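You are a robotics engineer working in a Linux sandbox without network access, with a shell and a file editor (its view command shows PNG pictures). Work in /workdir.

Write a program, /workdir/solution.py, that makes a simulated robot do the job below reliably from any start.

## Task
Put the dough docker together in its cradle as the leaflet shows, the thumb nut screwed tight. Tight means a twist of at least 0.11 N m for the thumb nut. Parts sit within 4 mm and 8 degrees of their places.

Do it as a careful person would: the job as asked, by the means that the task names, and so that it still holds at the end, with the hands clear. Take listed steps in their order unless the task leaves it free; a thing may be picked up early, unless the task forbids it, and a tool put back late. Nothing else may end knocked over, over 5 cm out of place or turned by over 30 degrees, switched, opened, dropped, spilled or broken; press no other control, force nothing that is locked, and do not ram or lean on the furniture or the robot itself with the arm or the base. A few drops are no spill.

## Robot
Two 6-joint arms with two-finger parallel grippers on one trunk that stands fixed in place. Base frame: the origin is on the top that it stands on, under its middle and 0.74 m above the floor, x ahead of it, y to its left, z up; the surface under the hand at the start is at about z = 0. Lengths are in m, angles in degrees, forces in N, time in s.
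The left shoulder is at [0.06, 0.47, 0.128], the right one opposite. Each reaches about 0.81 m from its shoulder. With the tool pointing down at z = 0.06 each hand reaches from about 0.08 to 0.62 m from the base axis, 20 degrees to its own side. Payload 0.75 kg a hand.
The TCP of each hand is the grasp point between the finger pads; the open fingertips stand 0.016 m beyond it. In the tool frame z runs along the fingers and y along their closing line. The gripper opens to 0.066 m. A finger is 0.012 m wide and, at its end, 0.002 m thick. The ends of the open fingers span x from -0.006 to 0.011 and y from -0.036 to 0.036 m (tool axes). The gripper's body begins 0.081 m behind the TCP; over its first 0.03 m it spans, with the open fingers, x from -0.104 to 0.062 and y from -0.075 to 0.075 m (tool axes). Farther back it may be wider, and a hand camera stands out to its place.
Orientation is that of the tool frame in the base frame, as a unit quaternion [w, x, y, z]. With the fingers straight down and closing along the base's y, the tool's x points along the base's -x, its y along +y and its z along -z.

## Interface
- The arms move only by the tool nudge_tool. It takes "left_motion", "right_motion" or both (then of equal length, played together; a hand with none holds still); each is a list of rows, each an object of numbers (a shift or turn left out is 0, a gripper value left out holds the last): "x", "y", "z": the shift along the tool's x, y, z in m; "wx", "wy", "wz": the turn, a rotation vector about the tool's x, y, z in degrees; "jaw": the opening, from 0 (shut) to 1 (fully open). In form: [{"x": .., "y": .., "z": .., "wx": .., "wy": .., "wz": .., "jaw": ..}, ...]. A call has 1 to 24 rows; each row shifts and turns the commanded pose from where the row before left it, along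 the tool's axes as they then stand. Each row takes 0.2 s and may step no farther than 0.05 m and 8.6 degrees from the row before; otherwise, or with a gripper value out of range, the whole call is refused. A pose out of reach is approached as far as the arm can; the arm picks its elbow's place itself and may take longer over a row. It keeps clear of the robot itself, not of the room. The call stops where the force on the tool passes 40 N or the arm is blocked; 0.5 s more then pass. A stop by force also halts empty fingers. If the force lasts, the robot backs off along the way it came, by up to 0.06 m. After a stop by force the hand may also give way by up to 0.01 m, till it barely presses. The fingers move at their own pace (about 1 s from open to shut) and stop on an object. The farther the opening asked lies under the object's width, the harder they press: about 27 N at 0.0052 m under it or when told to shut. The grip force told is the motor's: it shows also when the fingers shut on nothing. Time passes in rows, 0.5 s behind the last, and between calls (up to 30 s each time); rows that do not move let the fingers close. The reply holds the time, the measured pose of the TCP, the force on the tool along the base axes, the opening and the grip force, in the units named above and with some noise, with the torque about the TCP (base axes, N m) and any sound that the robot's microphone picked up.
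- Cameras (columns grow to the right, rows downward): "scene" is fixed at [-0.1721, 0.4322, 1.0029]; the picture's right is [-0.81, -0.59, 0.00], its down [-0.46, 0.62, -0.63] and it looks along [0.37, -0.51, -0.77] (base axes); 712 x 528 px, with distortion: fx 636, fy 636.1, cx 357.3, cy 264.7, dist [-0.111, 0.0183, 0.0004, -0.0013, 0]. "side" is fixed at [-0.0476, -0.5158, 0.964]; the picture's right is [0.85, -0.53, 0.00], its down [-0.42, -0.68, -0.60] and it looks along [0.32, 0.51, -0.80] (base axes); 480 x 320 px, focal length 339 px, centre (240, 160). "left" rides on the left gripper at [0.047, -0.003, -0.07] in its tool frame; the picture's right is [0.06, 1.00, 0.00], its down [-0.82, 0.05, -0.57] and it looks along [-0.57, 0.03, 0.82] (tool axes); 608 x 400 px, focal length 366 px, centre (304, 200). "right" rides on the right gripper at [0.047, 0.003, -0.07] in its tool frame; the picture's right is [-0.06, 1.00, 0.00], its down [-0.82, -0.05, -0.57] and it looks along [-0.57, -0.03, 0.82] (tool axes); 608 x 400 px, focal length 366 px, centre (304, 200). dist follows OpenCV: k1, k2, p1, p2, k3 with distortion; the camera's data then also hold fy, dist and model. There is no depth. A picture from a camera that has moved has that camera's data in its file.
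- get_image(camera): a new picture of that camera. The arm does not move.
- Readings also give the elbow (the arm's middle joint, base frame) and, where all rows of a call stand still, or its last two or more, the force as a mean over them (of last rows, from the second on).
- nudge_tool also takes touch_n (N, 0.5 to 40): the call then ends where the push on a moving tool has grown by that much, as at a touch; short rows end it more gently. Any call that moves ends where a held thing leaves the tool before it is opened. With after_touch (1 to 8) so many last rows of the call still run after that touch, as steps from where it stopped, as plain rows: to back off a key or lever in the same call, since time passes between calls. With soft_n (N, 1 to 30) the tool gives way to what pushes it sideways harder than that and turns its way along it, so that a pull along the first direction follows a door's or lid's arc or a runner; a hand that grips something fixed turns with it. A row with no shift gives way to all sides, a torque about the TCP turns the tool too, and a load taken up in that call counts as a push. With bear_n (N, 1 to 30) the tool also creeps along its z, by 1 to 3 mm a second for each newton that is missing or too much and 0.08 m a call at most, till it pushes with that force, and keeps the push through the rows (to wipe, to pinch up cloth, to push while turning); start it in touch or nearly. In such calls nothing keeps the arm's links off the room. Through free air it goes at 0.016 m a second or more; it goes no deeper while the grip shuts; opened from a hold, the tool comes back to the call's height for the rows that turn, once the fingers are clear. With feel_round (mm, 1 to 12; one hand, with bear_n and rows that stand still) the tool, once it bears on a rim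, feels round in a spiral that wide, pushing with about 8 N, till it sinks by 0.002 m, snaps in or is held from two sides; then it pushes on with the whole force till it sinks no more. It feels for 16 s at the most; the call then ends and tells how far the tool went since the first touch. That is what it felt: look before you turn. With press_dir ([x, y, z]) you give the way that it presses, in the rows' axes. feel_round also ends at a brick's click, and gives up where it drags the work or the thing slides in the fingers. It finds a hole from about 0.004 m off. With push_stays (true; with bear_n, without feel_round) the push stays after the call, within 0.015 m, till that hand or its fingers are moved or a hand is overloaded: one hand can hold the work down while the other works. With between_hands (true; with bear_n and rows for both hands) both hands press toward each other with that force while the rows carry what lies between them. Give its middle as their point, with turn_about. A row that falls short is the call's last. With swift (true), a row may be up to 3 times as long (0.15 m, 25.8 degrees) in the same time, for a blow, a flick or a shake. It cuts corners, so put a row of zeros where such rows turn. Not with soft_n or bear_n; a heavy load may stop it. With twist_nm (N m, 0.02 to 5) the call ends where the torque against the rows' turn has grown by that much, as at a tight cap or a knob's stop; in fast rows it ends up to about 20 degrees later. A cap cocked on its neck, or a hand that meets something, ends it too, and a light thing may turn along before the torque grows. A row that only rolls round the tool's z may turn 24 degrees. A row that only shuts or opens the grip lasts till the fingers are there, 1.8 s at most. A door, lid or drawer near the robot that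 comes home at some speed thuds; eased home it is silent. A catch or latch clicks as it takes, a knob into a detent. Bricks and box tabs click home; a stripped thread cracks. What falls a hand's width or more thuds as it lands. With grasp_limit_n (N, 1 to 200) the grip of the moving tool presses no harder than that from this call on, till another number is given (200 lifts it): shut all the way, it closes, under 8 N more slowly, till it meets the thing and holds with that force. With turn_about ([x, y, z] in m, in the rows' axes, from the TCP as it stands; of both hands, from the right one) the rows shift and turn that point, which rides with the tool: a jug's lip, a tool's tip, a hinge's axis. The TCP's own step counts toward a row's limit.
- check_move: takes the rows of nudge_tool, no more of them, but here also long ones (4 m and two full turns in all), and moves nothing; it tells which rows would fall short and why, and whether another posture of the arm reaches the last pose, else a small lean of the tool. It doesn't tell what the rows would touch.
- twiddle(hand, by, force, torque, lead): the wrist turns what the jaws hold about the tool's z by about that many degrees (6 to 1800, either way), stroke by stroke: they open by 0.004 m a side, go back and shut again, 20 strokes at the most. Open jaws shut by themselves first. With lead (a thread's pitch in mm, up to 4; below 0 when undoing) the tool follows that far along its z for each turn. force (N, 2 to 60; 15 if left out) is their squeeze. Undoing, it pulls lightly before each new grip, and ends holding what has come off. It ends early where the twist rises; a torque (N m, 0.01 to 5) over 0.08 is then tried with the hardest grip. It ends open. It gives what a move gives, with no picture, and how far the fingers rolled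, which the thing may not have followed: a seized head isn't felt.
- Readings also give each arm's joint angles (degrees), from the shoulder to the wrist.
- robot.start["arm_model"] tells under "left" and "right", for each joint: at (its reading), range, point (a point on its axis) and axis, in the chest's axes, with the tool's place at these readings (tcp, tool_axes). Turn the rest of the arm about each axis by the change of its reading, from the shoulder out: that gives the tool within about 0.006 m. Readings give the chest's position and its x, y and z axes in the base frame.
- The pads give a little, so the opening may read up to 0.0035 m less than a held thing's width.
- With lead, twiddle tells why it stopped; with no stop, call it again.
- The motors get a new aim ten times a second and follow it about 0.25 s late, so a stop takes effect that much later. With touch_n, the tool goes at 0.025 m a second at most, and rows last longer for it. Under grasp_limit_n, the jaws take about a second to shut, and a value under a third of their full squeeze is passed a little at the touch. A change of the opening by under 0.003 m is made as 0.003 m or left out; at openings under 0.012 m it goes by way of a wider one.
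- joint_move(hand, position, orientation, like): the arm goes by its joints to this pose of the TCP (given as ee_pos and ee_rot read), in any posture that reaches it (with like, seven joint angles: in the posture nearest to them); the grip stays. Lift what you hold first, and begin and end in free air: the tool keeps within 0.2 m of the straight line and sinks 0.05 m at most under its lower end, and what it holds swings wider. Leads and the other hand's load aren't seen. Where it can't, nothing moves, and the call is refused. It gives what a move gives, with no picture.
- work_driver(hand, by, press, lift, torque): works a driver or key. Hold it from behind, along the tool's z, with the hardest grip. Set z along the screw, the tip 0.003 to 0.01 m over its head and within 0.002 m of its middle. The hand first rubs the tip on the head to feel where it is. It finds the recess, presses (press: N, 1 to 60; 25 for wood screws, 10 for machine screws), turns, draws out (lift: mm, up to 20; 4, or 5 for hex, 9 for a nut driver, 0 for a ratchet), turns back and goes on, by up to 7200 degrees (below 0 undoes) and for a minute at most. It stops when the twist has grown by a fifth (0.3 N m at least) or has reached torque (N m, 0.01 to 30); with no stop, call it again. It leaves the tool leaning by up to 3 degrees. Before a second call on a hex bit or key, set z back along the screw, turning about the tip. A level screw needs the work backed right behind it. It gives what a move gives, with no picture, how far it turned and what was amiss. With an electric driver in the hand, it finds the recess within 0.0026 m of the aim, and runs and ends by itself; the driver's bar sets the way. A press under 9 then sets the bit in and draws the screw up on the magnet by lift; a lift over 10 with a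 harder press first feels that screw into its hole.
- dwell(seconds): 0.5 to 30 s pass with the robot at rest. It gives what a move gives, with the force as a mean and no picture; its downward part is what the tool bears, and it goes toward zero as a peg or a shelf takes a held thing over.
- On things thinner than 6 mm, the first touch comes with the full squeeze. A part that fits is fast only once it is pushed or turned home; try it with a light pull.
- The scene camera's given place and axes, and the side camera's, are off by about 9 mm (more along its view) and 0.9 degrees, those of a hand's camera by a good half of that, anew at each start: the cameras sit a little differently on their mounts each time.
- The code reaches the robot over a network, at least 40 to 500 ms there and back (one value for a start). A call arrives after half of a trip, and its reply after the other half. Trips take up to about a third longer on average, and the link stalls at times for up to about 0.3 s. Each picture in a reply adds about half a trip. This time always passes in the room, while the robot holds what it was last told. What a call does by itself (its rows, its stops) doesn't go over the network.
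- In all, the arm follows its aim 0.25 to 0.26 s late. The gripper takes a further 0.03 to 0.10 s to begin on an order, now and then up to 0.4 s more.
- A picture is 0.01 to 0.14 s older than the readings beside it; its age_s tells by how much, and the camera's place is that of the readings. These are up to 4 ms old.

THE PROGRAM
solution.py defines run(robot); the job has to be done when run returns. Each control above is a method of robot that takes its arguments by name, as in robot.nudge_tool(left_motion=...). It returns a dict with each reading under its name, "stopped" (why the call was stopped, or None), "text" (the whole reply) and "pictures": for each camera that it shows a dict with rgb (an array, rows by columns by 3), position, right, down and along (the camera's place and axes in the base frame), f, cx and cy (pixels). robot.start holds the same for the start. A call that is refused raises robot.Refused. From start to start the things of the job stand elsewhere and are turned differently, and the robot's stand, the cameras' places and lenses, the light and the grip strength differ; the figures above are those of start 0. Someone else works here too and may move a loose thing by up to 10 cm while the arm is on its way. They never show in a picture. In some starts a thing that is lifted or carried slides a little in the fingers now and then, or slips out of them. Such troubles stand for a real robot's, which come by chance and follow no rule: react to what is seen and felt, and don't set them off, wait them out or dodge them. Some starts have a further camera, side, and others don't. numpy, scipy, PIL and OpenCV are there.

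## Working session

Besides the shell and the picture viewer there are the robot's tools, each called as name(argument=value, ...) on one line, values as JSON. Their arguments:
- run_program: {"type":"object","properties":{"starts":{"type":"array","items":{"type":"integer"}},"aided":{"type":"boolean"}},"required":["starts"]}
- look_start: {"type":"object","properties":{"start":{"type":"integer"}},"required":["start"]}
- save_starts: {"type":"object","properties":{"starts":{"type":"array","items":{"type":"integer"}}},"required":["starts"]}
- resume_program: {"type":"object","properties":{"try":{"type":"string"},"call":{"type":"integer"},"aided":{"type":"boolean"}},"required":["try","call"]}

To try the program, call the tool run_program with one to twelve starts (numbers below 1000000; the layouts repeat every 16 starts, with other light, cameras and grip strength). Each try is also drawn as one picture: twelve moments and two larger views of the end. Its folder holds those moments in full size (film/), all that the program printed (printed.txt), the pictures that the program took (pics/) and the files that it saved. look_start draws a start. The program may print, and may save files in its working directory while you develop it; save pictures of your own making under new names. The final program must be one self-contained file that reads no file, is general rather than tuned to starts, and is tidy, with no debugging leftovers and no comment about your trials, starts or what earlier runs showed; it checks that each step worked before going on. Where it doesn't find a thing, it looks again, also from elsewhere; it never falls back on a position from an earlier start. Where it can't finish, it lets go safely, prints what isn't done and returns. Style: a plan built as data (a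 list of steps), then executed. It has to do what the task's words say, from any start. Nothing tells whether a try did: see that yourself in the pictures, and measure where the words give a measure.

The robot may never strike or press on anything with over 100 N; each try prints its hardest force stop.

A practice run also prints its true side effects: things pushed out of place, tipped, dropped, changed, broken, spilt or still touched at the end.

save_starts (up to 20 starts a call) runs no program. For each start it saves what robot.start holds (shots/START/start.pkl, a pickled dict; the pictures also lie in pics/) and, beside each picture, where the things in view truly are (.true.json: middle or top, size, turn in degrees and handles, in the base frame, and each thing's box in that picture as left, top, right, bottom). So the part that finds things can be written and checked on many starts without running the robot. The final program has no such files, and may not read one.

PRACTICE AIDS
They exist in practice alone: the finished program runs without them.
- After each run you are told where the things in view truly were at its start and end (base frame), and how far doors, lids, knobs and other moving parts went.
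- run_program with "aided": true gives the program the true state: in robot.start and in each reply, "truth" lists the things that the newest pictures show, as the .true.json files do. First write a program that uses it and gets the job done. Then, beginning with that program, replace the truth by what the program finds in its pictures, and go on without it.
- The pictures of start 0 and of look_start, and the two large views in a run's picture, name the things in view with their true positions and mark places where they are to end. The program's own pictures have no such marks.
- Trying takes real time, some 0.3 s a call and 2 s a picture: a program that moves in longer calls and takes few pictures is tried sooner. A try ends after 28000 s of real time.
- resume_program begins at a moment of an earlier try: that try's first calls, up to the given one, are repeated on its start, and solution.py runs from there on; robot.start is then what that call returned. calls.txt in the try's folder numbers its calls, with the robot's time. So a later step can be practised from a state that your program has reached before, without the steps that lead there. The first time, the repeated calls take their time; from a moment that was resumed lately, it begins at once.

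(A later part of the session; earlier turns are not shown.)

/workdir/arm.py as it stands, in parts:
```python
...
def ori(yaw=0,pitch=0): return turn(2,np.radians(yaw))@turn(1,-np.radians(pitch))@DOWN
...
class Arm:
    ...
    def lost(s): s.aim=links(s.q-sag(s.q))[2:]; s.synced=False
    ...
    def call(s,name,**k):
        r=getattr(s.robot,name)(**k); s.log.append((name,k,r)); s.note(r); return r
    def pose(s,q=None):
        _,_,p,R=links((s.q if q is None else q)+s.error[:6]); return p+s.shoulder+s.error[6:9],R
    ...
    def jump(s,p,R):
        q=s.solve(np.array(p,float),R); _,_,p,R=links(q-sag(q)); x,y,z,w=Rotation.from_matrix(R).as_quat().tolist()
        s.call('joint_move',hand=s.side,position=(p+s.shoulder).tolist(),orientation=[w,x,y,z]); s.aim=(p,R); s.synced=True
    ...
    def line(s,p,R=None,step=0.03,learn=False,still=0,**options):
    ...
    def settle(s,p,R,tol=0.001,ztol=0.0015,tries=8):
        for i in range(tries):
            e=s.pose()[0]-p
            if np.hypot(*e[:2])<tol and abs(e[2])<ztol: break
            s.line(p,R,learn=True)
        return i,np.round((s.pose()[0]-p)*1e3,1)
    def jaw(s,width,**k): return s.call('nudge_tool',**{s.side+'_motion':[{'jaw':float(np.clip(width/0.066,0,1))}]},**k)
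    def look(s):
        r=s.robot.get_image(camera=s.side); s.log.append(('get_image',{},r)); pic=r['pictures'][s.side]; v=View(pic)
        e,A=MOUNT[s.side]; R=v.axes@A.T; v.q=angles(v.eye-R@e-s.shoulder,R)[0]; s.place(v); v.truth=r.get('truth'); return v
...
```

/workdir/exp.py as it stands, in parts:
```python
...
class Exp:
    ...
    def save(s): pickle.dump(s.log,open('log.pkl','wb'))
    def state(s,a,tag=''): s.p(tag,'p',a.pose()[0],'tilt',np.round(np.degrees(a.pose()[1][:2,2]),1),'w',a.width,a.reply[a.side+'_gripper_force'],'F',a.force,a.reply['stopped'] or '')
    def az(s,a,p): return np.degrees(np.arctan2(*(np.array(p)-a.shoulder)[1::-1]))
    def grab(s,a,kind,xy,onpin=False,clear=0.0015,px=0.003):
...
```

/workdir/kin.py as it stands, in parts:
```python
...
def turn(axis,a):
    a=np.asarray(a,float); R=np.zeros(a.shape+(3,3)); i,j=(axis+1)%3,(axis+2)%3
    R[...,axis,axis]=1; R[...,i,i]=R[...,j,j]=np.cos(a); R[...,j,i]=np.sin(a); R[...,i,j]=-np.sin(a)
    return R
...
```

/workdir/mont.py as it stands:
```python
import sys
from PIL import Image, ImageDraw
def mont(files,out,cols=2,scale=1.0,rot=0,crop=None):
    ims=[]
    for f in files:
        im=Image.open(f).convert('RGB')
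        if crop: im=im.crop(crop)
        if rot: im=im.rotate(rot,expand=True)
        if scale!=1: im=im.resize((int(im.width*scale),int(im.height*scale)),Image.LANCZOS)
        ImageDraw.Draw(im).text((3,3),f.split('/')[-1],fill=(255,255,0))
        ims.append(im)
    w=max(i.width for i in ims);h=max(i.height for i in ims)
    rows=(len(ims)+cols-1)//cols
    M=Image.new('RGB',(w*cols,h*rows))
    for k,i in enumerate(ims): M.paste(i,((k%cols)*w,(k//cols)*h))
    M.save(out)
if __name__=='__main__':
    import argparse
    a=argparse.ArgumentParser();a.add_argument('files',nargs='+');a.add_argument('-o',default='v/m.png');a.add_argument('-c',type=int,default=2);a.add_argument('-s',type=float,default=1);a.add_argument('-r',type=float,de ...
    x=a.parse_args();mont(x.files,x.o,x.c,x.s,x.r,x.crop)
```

```bash
cd /workdir && cat runs/007_start1/log.txt; ls runs/007_start1/pics/ | grep png | tr '\n' ' '
```

```text
5 bush fit [ 0.4543 -0.1697  0.0221] 0.8780833143593477 1.0
7 bush fit [ 0.4542 -0.1694  0.0218] 0.8959192701018508 1.0
12 settle (4, array([0.4, 0.8, 0.3]))
13 down p [ 0.4562 -0.1676  0.0344] tilt [0.1 0.2] w 0.0659 0.1 F [0.5 0.6 2. ] 
13 settle (0, array([-0.4,  0.1,  0.1]))
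14 shut p [ 0.4563 -0.1677  0.0332] tilt [0.  0.1] w 0.0238 29.0 F [-0.3  0.   4.4] 
14 expected in hand [ 0.0027 -0.0002  0.0114]
15 lifted p [ 0.4557 -0.1682  0.059 ] tilt [-0.4 -0.2] w 0.0238 29.3 F [-0.7  0.7 -2.2] 
16 seen in hand [0.0023 0.0003 0.0123] [ 0.0537 -0.0199 -0.9984] 0.7630930126851883
27 hover (5, array([ 0.3, -0.3,  0.8]))
27 hover p [ 0.2871 -0.0383  0.1981] tilt [-0.1  0.1] w 0.0238 29.1 F [-0.5 -0.7 -1.7] 
30 -0.002 [ 0.   0.5 -2.8] [2.  3.  0.2]
31 -0.008 [ 0.1  0.6 -9.8] [2.1 3.2 0.7]
32 -0.014 [ -0.1   0.3 -14.3] [1.8 4.1 0.8]
35 slide p [ 0.2871 -0.0366  0.1548] tilt [0.2 0.4] w 0.0238 28.9 F [0.4 0.7 0.5] 
36 slide p [ 0.2869 -0.0366  0.131 ] tilt [0.4 0.8] w 0.0238 28.9 F [0.3 0.9 0.2] 
37 slide p [ 0.2863 -0.0377  0.1073] tilt [0.3 0.6] w 0.0238 29.2 F [0.8 0.5 0.7] 
40 ght_elbow: [0.1519, -0.3, 0.365]
right joints allow a turn about the tool's z of: [170.0, -170.0]
chest position: [-0.0, 0.0001, 0.1281]
chest axes: [[1.0, 0.0, 0.0], [0.0, 1.0, 0.0], [0.0, 0.0, 1.0]]
47 wheel fit [ 0.3545 -0.2454  0.0216] 0.5885043618143784 0.9042553191489362
49 wheel fit [ 0.3534 -0.2467  0.02  ] 0.2867142424169362 0.9148936170212766
53 settle (3, array([0.7, 0.4, 1.5]))
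54 down p [ 0.355  -0.2451  0.0323] tilt [-0.1  0. ] w 0.0659 0.1 F [-0.5  0.7  0.7] 
54 settle (0, array([-0.5, -0.4, -0.2]))
55 shut p [ 0.3549 -0.2449  0.0319] tilt [-0.1  0. ] w 0.0534 29.4 F [0.5 0.3 4.9] 
55 expected in hand [ 0.0024 -0.0003  0.0119]
56 lifted p [ 0.3543 -0.2456  0.0611] tilt [-0. -0.] w 0.0534 28.7 F [-0.4 -0.2 -1.6] 
57 seen in hand [0.002  0.     0.0117] [-0.0158 -0.0743 -0.9971] 0.26149318868472315
68 hover (5, array([-0. ,  0.4, -0.5]))
68 hover p [ 0.2864 -0.0379  0.1963] tilt [-0.  0.] w 0.0534 28.8 F [ 1.4  1.5 -1.1] 
71 -0.002 [ 0.1  0.8 -0.8] [2.2 3.  1. ]
72 -0.008 [-0.9  0.8 -6.5] [1.  3.  1.5]
73 -0.014 [ -0.5   0.5 -11.7] [1.  0.7 0.3]
76 slide p [ 0.2859 -0.0369  0.153 ] tilt [0.2 0.7] w 0.0534 28.8 F [0.3 0.5 1.6] 
77 slide p [ 0.2866 -0.0371  0.1305] tilt [0.5 0.7] w 0.0534 28.7 F [-0.7 -0.1  1.2] 
78 slide p [ 0.2864 -0.0369  0.1074] tilt [0.3 0.6] w 0.0534 29.5 F [-0.5  0.7  0.7] 
81 elbow: [0.1508, -0.2999, 0.3651]
right joints allow a turn about the tool's z of: [170.0, -170.0]
chest position: [-0.0, 0.0001, 0.1281]
chest axes: [[1.0, 0.0, 0.0], [0.0, 1.0, 0.0], [0.0, 0.0, 1.0]]
88 spacer fit [ 0.4609 -0.3404  0.0126] 0.8972087983814265 1.0
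90 spacer fit [ 0.4608 -0.3407  0.0116] 0.8375372818639696 1.0
95 settle (4, array([0.3, 0.3, 1.5]))
96 down p [ 0.4644 -0.3395  0.0295] tilt [0.4 0.1] w 0.0659 0.1 F [-3.8 -1.8 10.8] 
104 settle (7, array([0.7, 0.2, 5.3]))
105 shut p [ 0.461  -0.3204  0.0293] tilt [0.9 1.5] w 0.0 22.7 F [-3.6  4.3 16.9] 
105 expected in hand [ 0.0073 -0.0194  0.0172]
106 lifted p [ 0.462  -0.3396  0.0452] tilt [-0.6 -0.5] w 0.0 22.7 F [-0.6  0.1 -1.2] 
107 seen in hand [ 0.0076 -0.0193  0.0176] [ 0.0205 -0.0528 -0.9984] 0.08348553770248106
119 hover (6, array([-0.2,  0.5, -0.3]))
119 hover p [ 0.2717 -0.0238  0.2024] tilt [0.1 0.1] w 0.0 22.6 F [2.8 5.2 0.9] 
122 -0.002 [ 0.3  1.4 -2.8] [2.2 4.4 2. ]
123 -0.008 [ 0.4  1.6 -7.8] [1.4 3.4 1.3]
124 -0.014 [  0.2   1.2 -13. ] [2.1 4.6 1.2]
127 slide p [ 0.2734 -0.0224  0.153 ] tilt [0.4 0.3] w 0.0 23.3 F [0.8 1.7 0.6] 
128 slide p [ 0.2726 -0.0226  0.1292] tilt [0.2 0.5] w 0.0 23.0 F [0.2 1.8 0.7] 
129 slide p [ 0.2727 -0.0208  0.121 ] tilt [1.  1.9] w 0.0 23.0 F [-2.  -2.1 16.9] 
132  [0.1349, -0.292, 0.3651]
right joints allow a turn about the tool's z of: [170.0, -170.0]
chest position: [-0.0, 0.0001, 0.1281]
chest axes: [[1.0, 0.0, 0.0001], [0.0, 1.0, 0.0], [-0.0001, 0.0, 1.0]]
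139 wheel fit [ 0.4784 -0.231   0.0185] 0.384301884677367 0.925531914893617
141 wheel fit [ 0.508  -0.1688  0.0222] 0.15924688106996984 1.0
147 settle (5, array([-0.2, -0.9, -0.7]))
148 down p [ 0.5103 -0.1668  0.0341] tilt [ 0.1 -0. ] w 0.0655 0.1 F [1.  1.  0.6] 
148 settle (0, array([ 0. ,  0. , -0.5]))
149 shut p [ 0.5102 -0.1669  0.0335] tilt [-0.  0.] w 0.0 21.8 F [-0.9 -0.5  0. ] 
149 expected in hand [0.0029 0.     0.0113]
150 lifted p [ 0.509  -0.1668  0.0581] tilt [-0.7 -0.2] w 0.0 22.2 F [-0.2 -0.4 -0.9] 
151 seen in hand [0.0025 0.0004 0.0115] [-0.0051 -0.0028 -1.    ] 0.14744025635730923
161 hover (4, array([ 0.3,  0.6, -1.2]))
161 hover p [ 0.2873 -0.0374  0.1953] tilt [ 0.  -0.1] w 0.0 21.9 F [1.9 2.6 0.4] 
164 -0.002 [ 0.4  0.8 -1.7] [1.9 3.  1.2]
165 -0.008 [ 0.1  1.3 -1.7] [1.1 1.1 7.4]
166 -0.014 [-0.1  1.8 -1.6] [ 0.9  2.1 12.7]
000_left.png 000_right.png 000_scene.png 000_side.png 006_right.png 008_right.png 019_right.png 023_right.png 025_right.png 033_right.png 034_left.png 039_right.png 040_left.png 044_right.png 045_left.png 048_right.png 049_left.png 051_right.png 055_right.png 057_right.png 066_right.png 070_right.png 072_right.png 080_right.png 081_left.png 086_right.png 087_left.png 092_right.png 093_left.png 095_right.png 096_left.png 098_right.png 102_right.png 104_right.png 124_right.png 128_right.png 130_right.png 139_right.png 140_left.png 144_right.png 145_left.png 150_right.png 151_left.png 153_right.png 154_left.png 157_right.png 160_right.png 162_right.png 174_right.png 177_right.png 179_right.png 186_right.png 187_left.png 191_right.png 192_left.png 
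```

```bash
cd /workdir && python3 mont.py runs/007_start1/pics/0{39_right,44_right,48_right,55_right,57_right,66_right,80_right,86_right,92_right,93_left,95_right,98_right}.png -o v/m.png -c 3 -s 1
```

```text
(no output)
```

View /workdir/v/m.png

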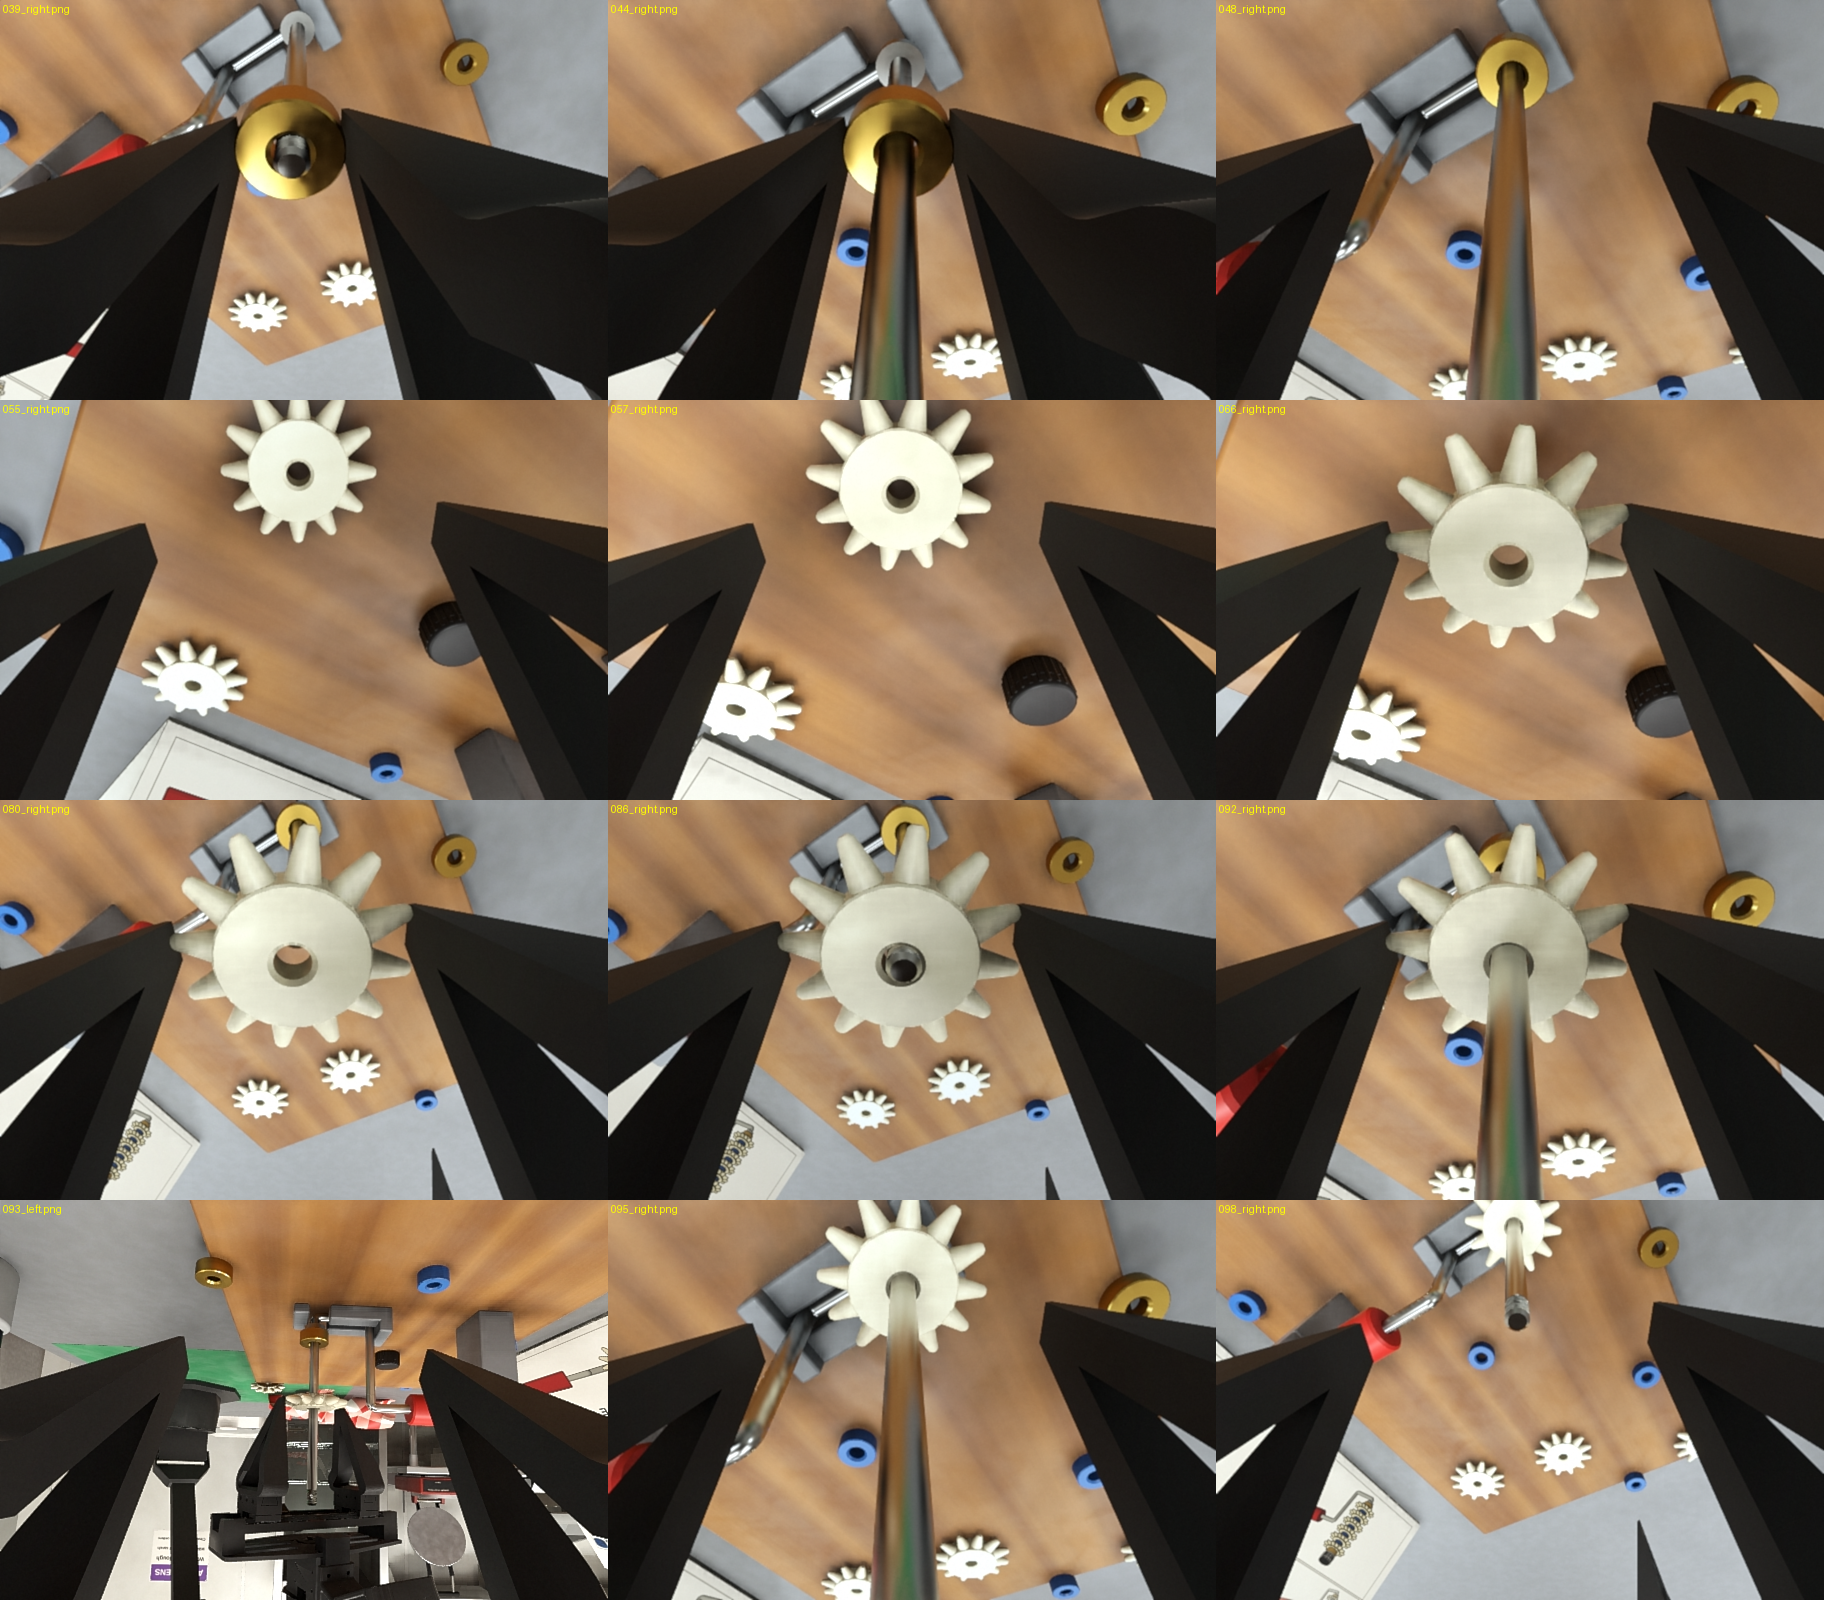

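```bash
cd /workdir && cat > solution.py <<'E'
import sys; sys.path.insert(0,'/workdir')
from exp import *
def run(robot):
    e=Exp(robot,1); a=e.arms['right']; l=e.arms['left']
    try:
        a.jump((0.25,-0.4,0.24),ori(20)); l.jump((0.27,0.17,0.15),ori(-90,55))
        kind='nut'
        hand,Q=e.grab(a,kind,(0.377,-0.143),clear=0.003,px=0.0)
        p,R=a.pose(); a.line([*p[:2],0.215],R); R=ori(e.az(a,e.tip)); base=e.tip+[0,0,SHAPES[kind][1]]-R@hand
        a.line(base+[0,0,0.02],R,still=1); a.look()
        a.line(base+[0,0,0.004],R,0.01); e.p('hover',a.settle(base+[0,0,0.004],R,0.0007)); e.state(a,'hover'); a.look(); l.look()
        for dz in(-0.001,-0.004,-0.007):
            a.line(base+[0,0,dz],R,0.003); e.p(dz,np.round((a.pose()[0]-base)*1e3,1),a.force)
        a.look(); l.look()
        for i in range(6):
            r=a.call('twiddle',hand='right',by=900,force=15,torque=0.16,lead=1.25); e.p(r['text']); e.state(a,'tw'); e.p(np.round((a.pose()[0]-base)*1e3,1), {k:v for k,v in r.items() if not k.startswith(('left','right','chest','text','truth'))})
            v=a.look(); l.look(); e.p([t for t in v.truth if 'nut' in t['name'] or 'frame' in t['name']])
    finally: e.save()
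E
```

```text
(no output)
```

run_program(starts=[1], aided=true)

```text
start 1: the program ran to its end; ended at 272 s after 47 calls; force stops 0; side effects: dk nut is still touched; picture: runs/008_start1/film.png
truly, at the start (base frame, m): end bush middle [0.212, 0.028, 0.019], turned 64.0 degrees; pin wheel middle [0.232, 0.219, 0.019], turned -107.0 degrees; wheel spacer middle [0.254, 0.12, 0.019], turned 39.0 degrees; pin wheel middle [0.355, 0.165, 0.019], turned -69.0 degrees; wheel spacer middle [0.463, -0.34, 0.005], turned -79.0 degrees; pin wheel middle [0.448, 0.153, 0.019], turned 46.0 degrees; wheel spacer middle [0.309, 0.239, 0.019], turned 123.0 degrees; pin wheel middle [0.23, -0.324, 0.018], turned 6.0 degrees; wheel spacer middle [0.485, -0.09, 0.019], turned 22.0 degrees; pin wheel middle [0.355, -0.245, 0.019], turned -27.0 degrees; wheel spacer middle [0.361, 0.034, 0.019], turned 96.0 degrees; pin wheel middle [0.478, -0.231, 0.019], turned -85.0 degrees; end bush middle [0.455, -0.169, 0.019], turned -153.0 degrees; thumb nut middle [0.377, -0.143, 0.023], turned 118.0 degrees; docker frame middle [0.381, -0.04, 0.095], turned -90.0 degrees; docker board middle [0.355, -0.04, 0.054], turned -90.0 degrees
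truly, at the end (base frame, m): end bush middle [0.212, 0.028, 0.019], turned 64.0 degrees; pin wheel middle [0.232, 0.219, 0.019], turned -107.0 degrees; wheel spacer middle [0.254, 0.12, 0.019], turned 39.0 degrees; pin wheel middle [0.355, 0.165, 0.019], turned -69.0 degrees; wheel spacer middle [0.463, -0.34, 0.005], turned -79.0 degrees; pin wheel middle [0.448, 0.153, 0.019], turned 46.0 degrees; wheel spacer middle [0.309, 0.239, 0.019], turned 123.0 degrees; pin wheel middle [0.23, -0.325, 0.017], turned 6.0 degrees; wheel spacer middle [0.485, -0.09, 0.019], turned 22.0 degrees; pin wheel middle [0.355, -0.245, 0.019], turned -27.0 degrees; wheel spacer middle [0.361, 0.034, 0.019], turned 96.0 degrees; pin wheel middle [0.478, -0.231, 0.019], turned -85.0 degrees; end bush middle [0.455, -0.169, 0.019], turned -153.0 degrees; thumb nut middle [0.286, -0.038, 0.173], turned 135.0 degrees; docker frame middle [0.381, -0.039, 0.095], turned -90.0 degrees; docker board middle [0.355, -0.04, 0.054], turned -90.0 degrees
```

```bash
cd /workdir && grep -v '^left_\|^chest\|elbow' runs/008_start1/log.txt | cut -c1-700; ls runs/008_start1/pics/ | grep png | tr '\n' ' '
```

```text
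5 nut fit [ 0.3772 -0.1432  0.0226] 0.76697977195116 1.0
7 nut fit [ 0.3779 -0.1421  0.0202] 0.7571205327231119 1.0
8 settle (0, array([ 0. , -0.3,  1.1]))
9 down p [ 0.3781 -0.1422  0.0325] tilt [0.4 0.2] w 0.0659 0.0 F [0.7 0.5 2. ] 
13 settle (4, array([0.2, 0.6, 0.7]))
14 shut p [ 0.3792 -0.1412  0.0308] tilt [0.4 0.2] w 0.0261 28.6 F [0.9 0.  0.2] 
14 expected in hand [0.0016 0.0003 0.0105]
15 lifted p [ 0.3766 -0.1428  0.0569] tilt [-0.3 -0.3] w 0.0261 29.0 F [ 1.2 -0.2 -1.8] 
16 seen in hand [0.0016 0.0002 0.0078] [ 0.0101  0.1271 -0.9918] 0.6296399728367665
22 hover (2, array([-0.2, -0.5,  1.4]))
22 hover p [ 0.2862 -0.0391  0.1977] tilt [-0.1 -0. ] w 0.0261 29.3 F [-1.  -1.7 -1.6] 
25 -0.001 [ 0.9  0.1 -0.2] [1.1 2.5 0.8]
26 -0.004 [-0.   0.7 -3.8] [1.7 3.  0.7]
27 -0.007 [-0.   0.7 -4. ] [0.7 2.2 6.1]
30 t: 95.8
right_ee_pos: [0.2857, -0.0367, 0.1857]
right_ee_rot: [-0.01, 0.66, 0.751, -0.015]
right_wrist_force: [-1.2, -3.0, -1.5]
right_mean force: [-1.16, -2.19, -0.92]
right_wrist_torque: [-0.01, 0.0, 0.01]
right_grip_width: 0.0406
right_gripper_force: 0.1
right_joint angles: [61.9, 28.2, 0.0, 57.8, 1.5, 95.4, 144.6]
fingers rolled: 722.0
strokes: 8
30 tw p [ 0.2853 -0.0334  0.1852] tilt [-0.3 -0.1] w 0.0406 0.1 F [-1.2 -3.  -1.5] 
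30 [-1.1  5.3 -7.1] {'stopped': None, 't': 95.8, 'fingers rolled': 722.0, 'strokes': 8, 'pictures': {}}
32 [{'name': 'thumb nut', 'centre': [0.285, -0.033, 0.178], 'size': [0.028, 0.028, 0.017], 'yaw': 136.0, 'tilt': 2, 'foot_top_z': [0.169, 0.188]}, {'name': 'docker frame', 'centre': [0.38, -0.039, 0.095], 'size': [0.026, 0.209, 0.162], 'yaw': -91.0, 'tilt': 2, 'foot_top_z': [0.013, 0.176]}]
33 t: 157.2
right_ee_pos: [0.2853, -0.0331, 0.1799]
right_ee_rot: [-0.012, 0.709, 0.704, -0.015]
right_wrist_force: [-0.4, 1.0, -0.6]
right_mean force: [0.35, 0.67, 0.44]
right_wrist_torque: [-0.02, 0.02, -0.01]
right_grip_width: 0.0413
right_gripper_force: 0.0
right_joint angles: [62.0, 28.7, 0.0, 58.1, 1.8, 94.5, 152.5]
fingers rolled: 823.0
strokes: 6
33 tw p [ 0.2849 -0.0297  0.1794] tilt [-0.5  0.2] w 0.0413 0.0 F [-0.4  1.  -0.6] 
33 [ -1.5   8.9 -12.9] {'stopped': None, 't': 157.2, 'fingers rolled': 823.0, 'strokes': 6, 'pictures': {}}
35 [{'name': 'thumb nut', 'centre': [0.285, -0.033, 0.175], 'size': [0.028, 0.028, 0.017], 'yaw': 34.0, 'tilt': 2, 'foot_top_z': [0.166, 0.185]}, {'name': 'docker frame', 'centre': [0.38, -0.039, 0.095], 'size': [0.026, 0.209, 0.162], 'yaw': -91.0, 'tilt': 2, 'foot_top_z': [0.013, 0.176]}]
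36 t: 226.8
right_ee_pos: [0.2798, -0.0398, 0.1598]
right_ee_rot: [-0.019, -0.208, 0.978, -0.011]
right_wrist_force: [0.3, 0.9, 0.5]
right_mean force: [-0.05, 0.16, 0.25]
right_wrist_torque: [-0.05, 0.05, 0.03]
right_grip_width: 0.0632
right_gripper_force: 0.0
right_joint angles: [62.6, 27.5, 0.0, 63.9, 0.9, 91.0, 38.5]
fingers rolled: 665.0
strokes: 6
stopped: the twist at the wrist rose to the torque asked for
36 tw p [ 0.2795 -0.0363  0.1593] tilt [-0.2 -1.3] w 0.0632 0.0 F [0.3 0.9 0.5] the twist at the wrist rose to the torque asked for
36 [ -6.9   2.3 -33. ] {'stopped': 'the twist at the wrist rose to the torque asked for', 't': 226.8, 'fingers rolled': 665.0, 'strokes': 6, 'pictures': {}}
38 [{'name': 'thumb nut', 'centre': [0.286, -0.033, 0.173], 'size': [0.028, 0.028, 0.017], 'yaw': 134.0, 'tilt': 2, 'foot_top_z': [0.164, 0.183]}, {'name': 'docker frame', 'centre': [0.381, -0.038, 0.095], 'size': [0.026, 0.209, 0.162], 'yaw': -92.0, 'tilt': 2, 'foot_top_z': [0.013, 0.176]}]
39 t: 240.0
right_ee_pos: [0.2762, -0.0391, 0.159]
right_ee_rot: [-0.022, -0.156, 0.987, -0.012]
right_wrist_force: [-0.9, 0.2, -0.4]
right_mean force: [0.0, 0.09, 0.1]
right_wrist_torque: [-0.02, 0.01, -0.01]
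right_grip_width: 0.0351
right_gripper_force: 0.1
right_joint angles: [62.8, 27.5, 0.0, 64.1, 1.3, 91.1, 44.8]
fingers rolled: 0.0
strokes: 2
stopped: the twist at the wrist rose to the torque asked for
39 tw p [ 0.2759 -0.0356  0.1585] tilt [-0.6 -1.3] w 0.0351 0.1 F [-0.9  0.2 -0.4] the twist at the wrist rose to the torque asked for
39 [-10.5   3.  -33.8] {'stopped': 'the twist at the wrist rose to the torque asked for', 't': 240.0, 'fingers rolled': 0.0, 'strokes': 2, 'pictures': {}}
41 [{'name': 'thumb nut', 'centre': [0.286, -0.033, 0.173], 'size': [0.028, 0.028, 0.017], 'yaw': 134.0, 'tilt': 2, 'foot_top_z': [0.164, 0.183]}, {'name': 'docker frame', 'centre': [0.381, -0.039, 0.095], 'size': [0.026, 0.209, 0.162], 'yaw': -92.0, 'tilt': 2, 'foot_top_z': [0.013, 0.176]}]
42 t: 253.2
right_ee_pos: [0.2725, -0.0382, 0.1593]
right_ee_rot: [-0.023, 0.002, 1.0, -0.016]
right_wrist_force: [-0.5, -0.4, 0.0]
right_mean force: [-0.28, -0.49, -0.05]
right_wrist_torque: [-0.03, -0.02, -0.02]
right_grip_width: 0.0351
right_gripper_force: 0.0
right_joint angles: [63.2, 27.5, 0.0, 64.0, 1.5, 91.4, 63.4]
fingers rolled: 6.0
strokes: 2
stopped: the twist at the wrist rose to the torque asked for
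42 tw p [ 0.2722 -0.0347  0.1587] tilt [-1.  -1.4] w 0.0351 0.0 F [-0.5 -0.4  0. ] the twist at the wrist rose to the torque asked for
42 [-14.2   3.9 -33.6] {'stopped': 'the twist at the wrist rose to the torque asked for', 't': 253.2, 'fingers rolled': 6.0, 'strokes': 2, 'pictures': {}}
44 [{'name': 'thumb nut', 'centre': [0.286, -0.034, 0.173], 'size': [0.028, 0.028, 0.017], 'yaw': 134.0, 'tilt': 2, 'foot_top_z': [0.164, 0.182]}, {'name': 'docker frame', 'centre': [0.381, -0.039, 0.095], 'size': [0.026, 0.209, 0.162], 'yaw': -91.0, 'tilt': 2, 'foot_top_z': [0.013, 0.176]}]
45 t: 271.4
right_ee_pos: [0.2622, -0.0259, 0.1596]
right_ee_rot: [-0.026, 0.259, 0.965, -0.017]
right_wrist_force: [-0.6, 0.4, 0.3]
right_mean force: [0.24, 0.65, 0.52]
right_wrist_torque: [0.02, 0.01, 0.02]
right_grip_width: 0.0
right_gripper_force: 22.2
right_joint angles: [64.4, 28.8, 0.0, 61.8, 2.6, 91.9, 94.4]
fingers rolled: 37.0
strokes: 1
stopped: the grip shut on nothing
45 tw p [ 0.2618 -0.0224  0.159 ] tilt [-1.7 -0.7] w 0.0 22.2 F [-0.6  0.4  0.3] the grip shut on nothing
45 [-24.6  16.3 -33.3] {'stopped': 'the grip shut on nothing', 't': 271.4, 'fingers rolled': 37.0, 'strokes': 1, 'pictures': {}}
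47 [{'name': 'thumb nut', 'centre': [0.286, -0.038, 0.173], 'size': [0.028, 0.028, 0.017], 'yaw': 135.0, 'tilt': 1, 'foot_top_z': [0.165, 0.182]}, {'name': 'docker frame', 'centre': [0.381, -0.039, 0.095], 'size': [0.026, 0.209, 0.162], 'yaw': -90.0, 'tilt': 1, 'foot_top_z': [0.014, 0.176]}]
000_left.png 000_right.png 000_scene.png 000_side.png 006_right.png 008_right.png 019_right.png 022_right.png 027_right.png 028_left.png 033_right.png 034_left.png 037_right.png 038_left.png 041_right.png 042_left.png 045_right.png 046_left.png 049_right.png 050_left.png 053_right.png 054_left.png 057_right.png 058_left.png 
```

```bash
cd /workdir && python3 mont.py runs/008_start1/pics/0{08_right,19_right,27_right,33_right,34_left,37_right,38_left,41_right,42_left,45_right,46_left,57_right}.png -o v/m.png -c 3 -s 1
```

```text
(no output)
```

View /workdir/v/m.png

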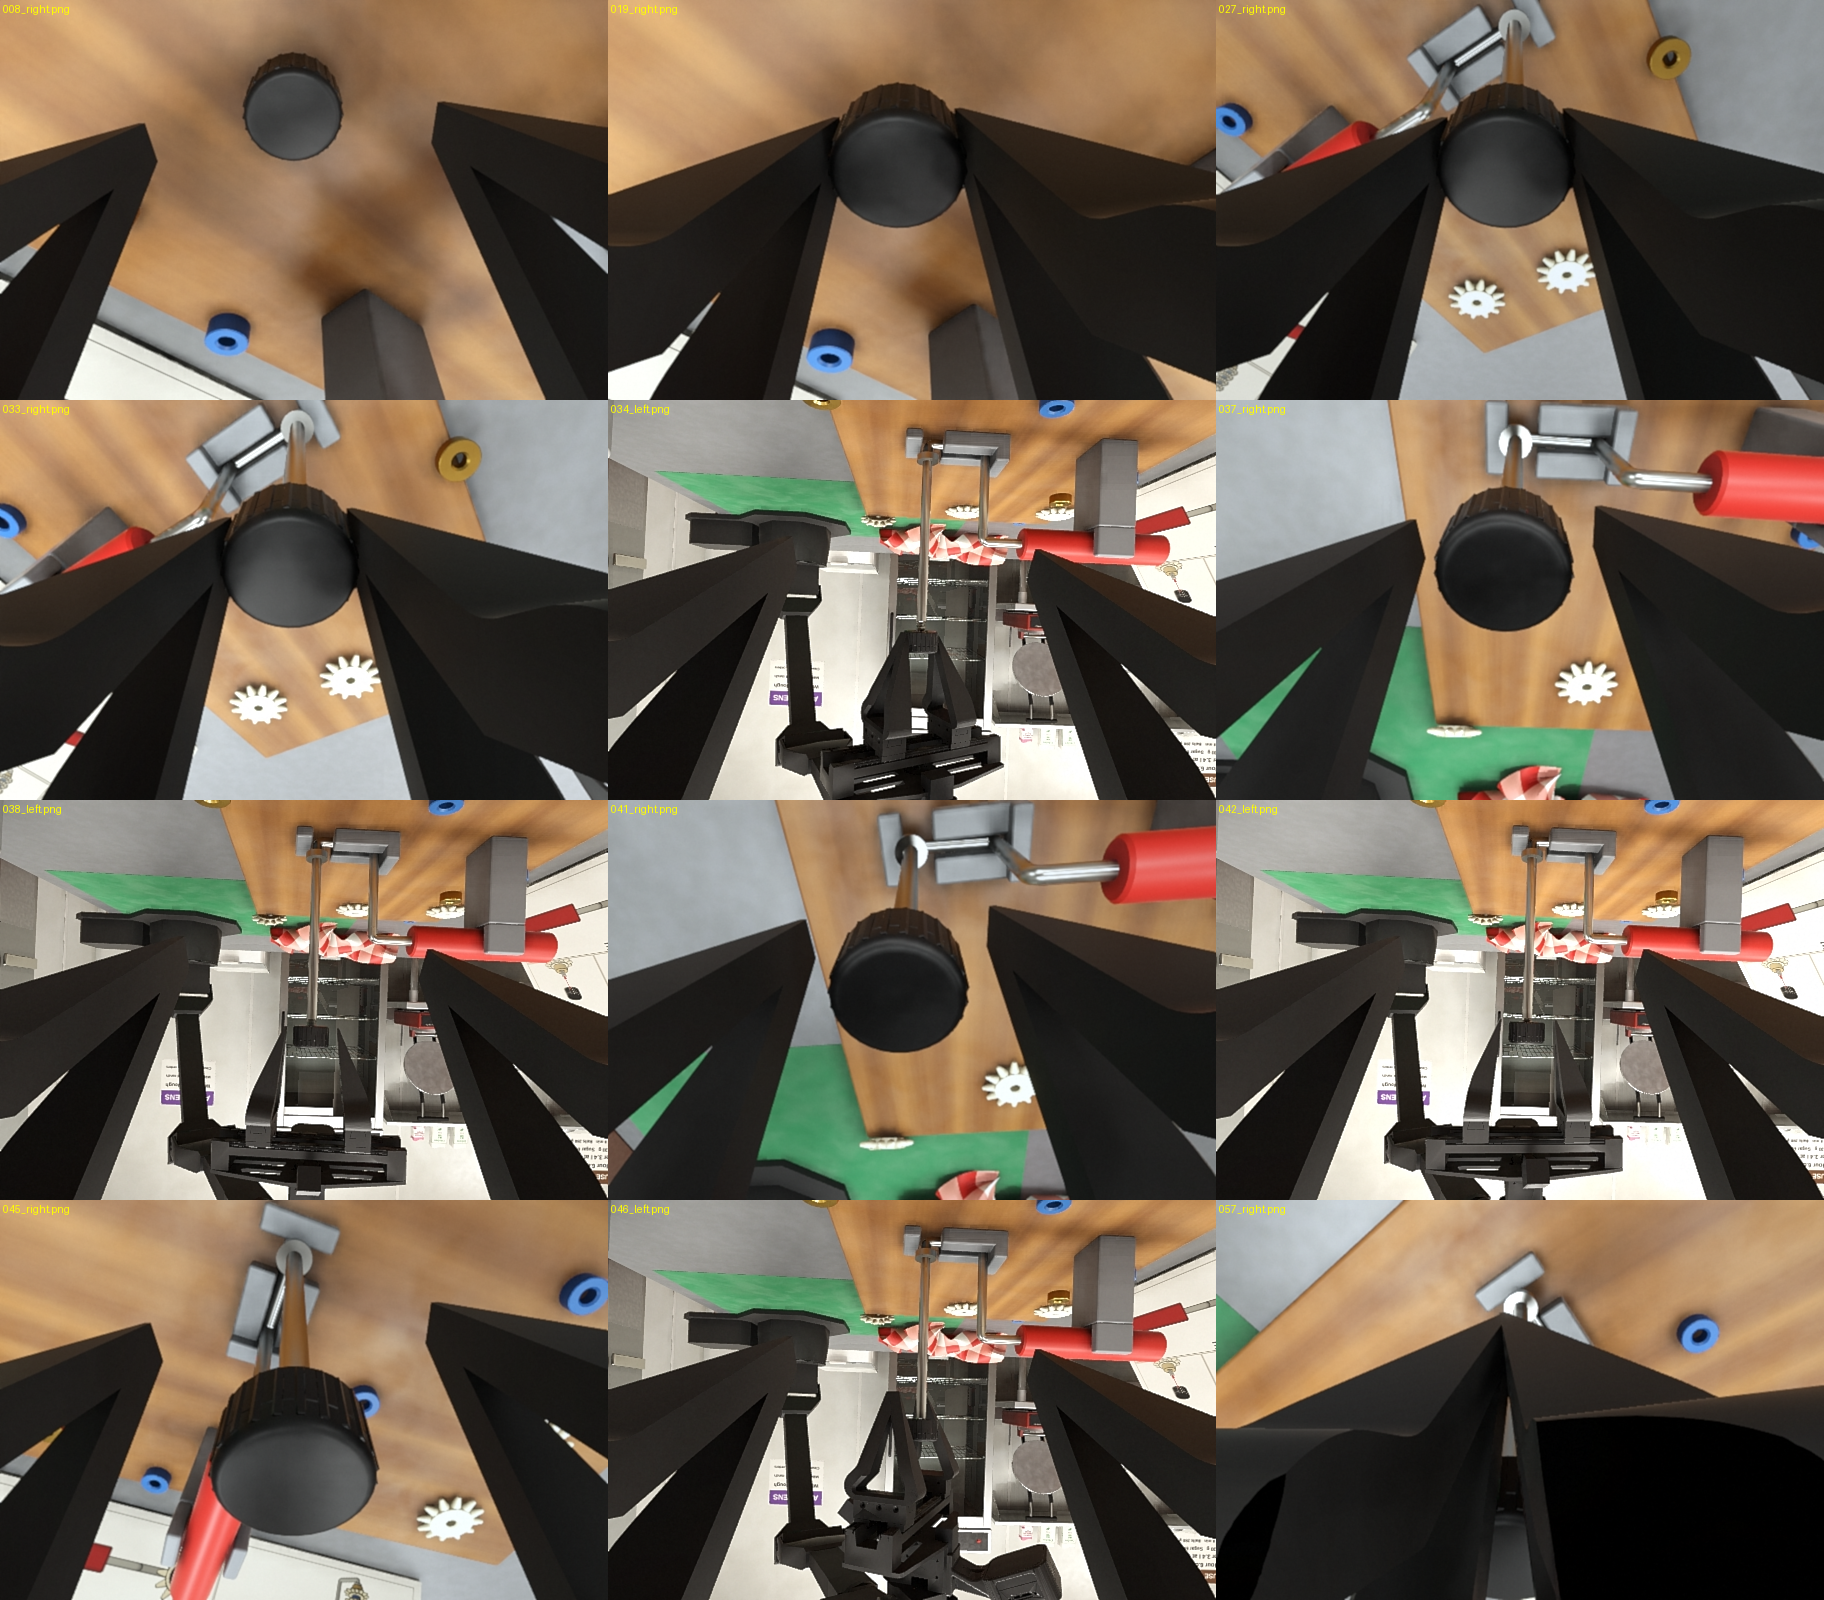

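```bash
cd /workdir && cat > solution.py <<'E'
import sys; sys.path.insert(0,'/workdir')
from exp import *
def roll(a,deg,step=23.,**k):
    n=int(abs(deg)/step)+1
    r=a.call('nudge_tool',right_motion=[{'wz':deg/n}]*n+[{'x':0.}]*k.pop('still',0),**k)
    if r['stopped']: a.lost()
    else: a.aim=(a.aim[0],a.aim[1]@turn(2,np.radians(deg)))
    return r
def run(robot):
    e=Exp(robot,1); a=e.arms['right']; l=e.arms['left']
    def truth():
        v=a.look(); return [(t['centre'],t['yaw'],t['tilt']) for t in v.truth if 'nut' in t['name'] or 'frame' in t['name']]
    def st(tag): e.p(tag,'roll %.1f'%np.degrees(a.q[5]),np.round((a.pose()[0]-base)*1e3,1),'F',a.force,'T',a.reply['right_wrist_torque'],a.width,a.reply['right_gripper_force'],a.reply['stopped'] or '',[l for l in a.reply['text'].split('\n') if 'sound' in l or 'hear' in l])
    try:
        a.jump((0.25,-0.4,0.24),ori(20)); l.jump((0.25,0.47,0.28),ori(0))
        kind='nut'
        hand,Q=e.grab(a,kind,(0.377,-0.143),clear=0.003,px=-0.001)
        hand[2]=0.0105
        p,R=a.pose(); a.line([*p[:2],0.215],R); R=ori(e.az(a,e.tip)+150); base=e.tip+[0,0,SHAPES[kind][1]]-R@hand
        a.line(base+[0,0,0.02],R,still=1); a.look()
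        a.line(base+[0,0,0.004],R,0.01); e.p('hover',a.settle(base+[0,0,0.004],R,0.0007)); e.state(a,'hover')
        for dz in(-0.001,-0.004,-0.007):
            a.line(base+[0,0,dz],R,0.003); st(dz)
        e.p(truth())
        for i in range(9):
            for j in range(3):
                roll(a,100); st('turn')
            e.p(truth())
            a.jaw(0.036); st('open'); roll(a,-300); st('back')
            a.line(base+[0,0,-0.004-0.001*min(i,7)],R); st('down'); e.p(truth())
            a.jaw(0,grasp_limit_n=6); st('shut')
        for f in(6,9,12,16,20,27):
            a.jaw(0.036); a.jaw(0,grasp_limit_n=f); st('shut %d'%f)
            for j in range(6):
                roll(a,3,1.1,still=2); st('slow')
            e.p(truth())
        a.jaw(0.036); st('open'); e.p(truth())
    finally: e.save()
E
```

```text
(no output)
```

run_program(starts=[1], aided=true)

```text
start 1: the program ran to its end; ended at 257 s after 178 calls; force stops 0; side effects: none; picture: runs/009_start1/film.png
truly, at the start (base frame, m): end bush middle [0.212, 0.028, 0.019], turned 64.0 degrees; pin wheel middle [0.232, 0.219, 0.019], turned -107.0 degrees; wheel spacer middle [0.254, 0.12, 0.019], turned 39.0 degrees; pin wheel middle [0.355, 0.165, 0.019], turned -69.0 degrees; wheel spacer middle [0.463, -0.34, 0.005], turned -79.0 degrees; pin wheel middle [0.448, 0.153, 0.019], turned 46.0 degrees; wheel spacer middle [0.309, 0.239, 0.019], turned 123.0 degrees; pin wheel middle [0.23, -0.324, 0.018], turned 6.0 degrees; wheel spacer middle [0.485, -0.09, 0.019], turned 22.0 degrees; pin wheel middle [0.355, -0.245, 0.019], turned -27.0 degrees; wheel spacer middle [0.361, 0.034, 0.019], turned 96.0 degrees; pin wheel middle [0.478, -0.231, 0.019], turned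 -85.0 degrees; end bush middle [0.455, -0.169, 0.019], turned -153.0 degrees; thumb nut middle [0.377, -0.143, 0.023], turned 118.0 degrees; docker frame middle [0.381, -0.04, 0.095], turned -90.0 degrees; docker board middle [0.355, -0.04, 0.054], turned -90.0 degrees
truly, at the end (base frame, m): end bush middle [0.232, 0.045, 0.019], turned 66.0 degrees; pin wheel middle [0.246, 0.236, 0.019], turned -105.0 degrees; wheel spacer middle [0.271, 0.138, 0.019], turned 41.0 degrees; pin wheel middle [0.371, 0.187, 0.019], turned -67.0 degrees; wheel spacer middle [0.463, -0.34, 0.005], turned -79.0 degrees; pin wheel middle [0.464, 0.178, 0.019], turned 48.0 degrees; wheel spacer middle [0.322, 0.259, 0.019], turned 125.0 degrees; pin wheel middle [0.234, -0.346, 0.005], turned 1.0 degrees; wheel spacer middle [0.51, -0.064, 0.019], turned 24.0 degrees; pin wheel middle [0.385, -0.223, 0.019], turned -25.0 degrees; wheel spacer middle [0.381, 0.056, 0.019], turned 98.0 degrees; pin wheel middle [0.507, -0.205, 0.019], turned -83.0 degrees; end bush middle [0.482, -0.144, 0.019], turned -151.0 degrees; thumb nut middle [0.477, -0.061, 0.023], turned 121.0 degrees; docker frame middle [0.404, -0.016, 0.095], turned -90.0 degrees; docker board middle [0.378, -0.018, 0.054], turned -88.0 degrees
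```

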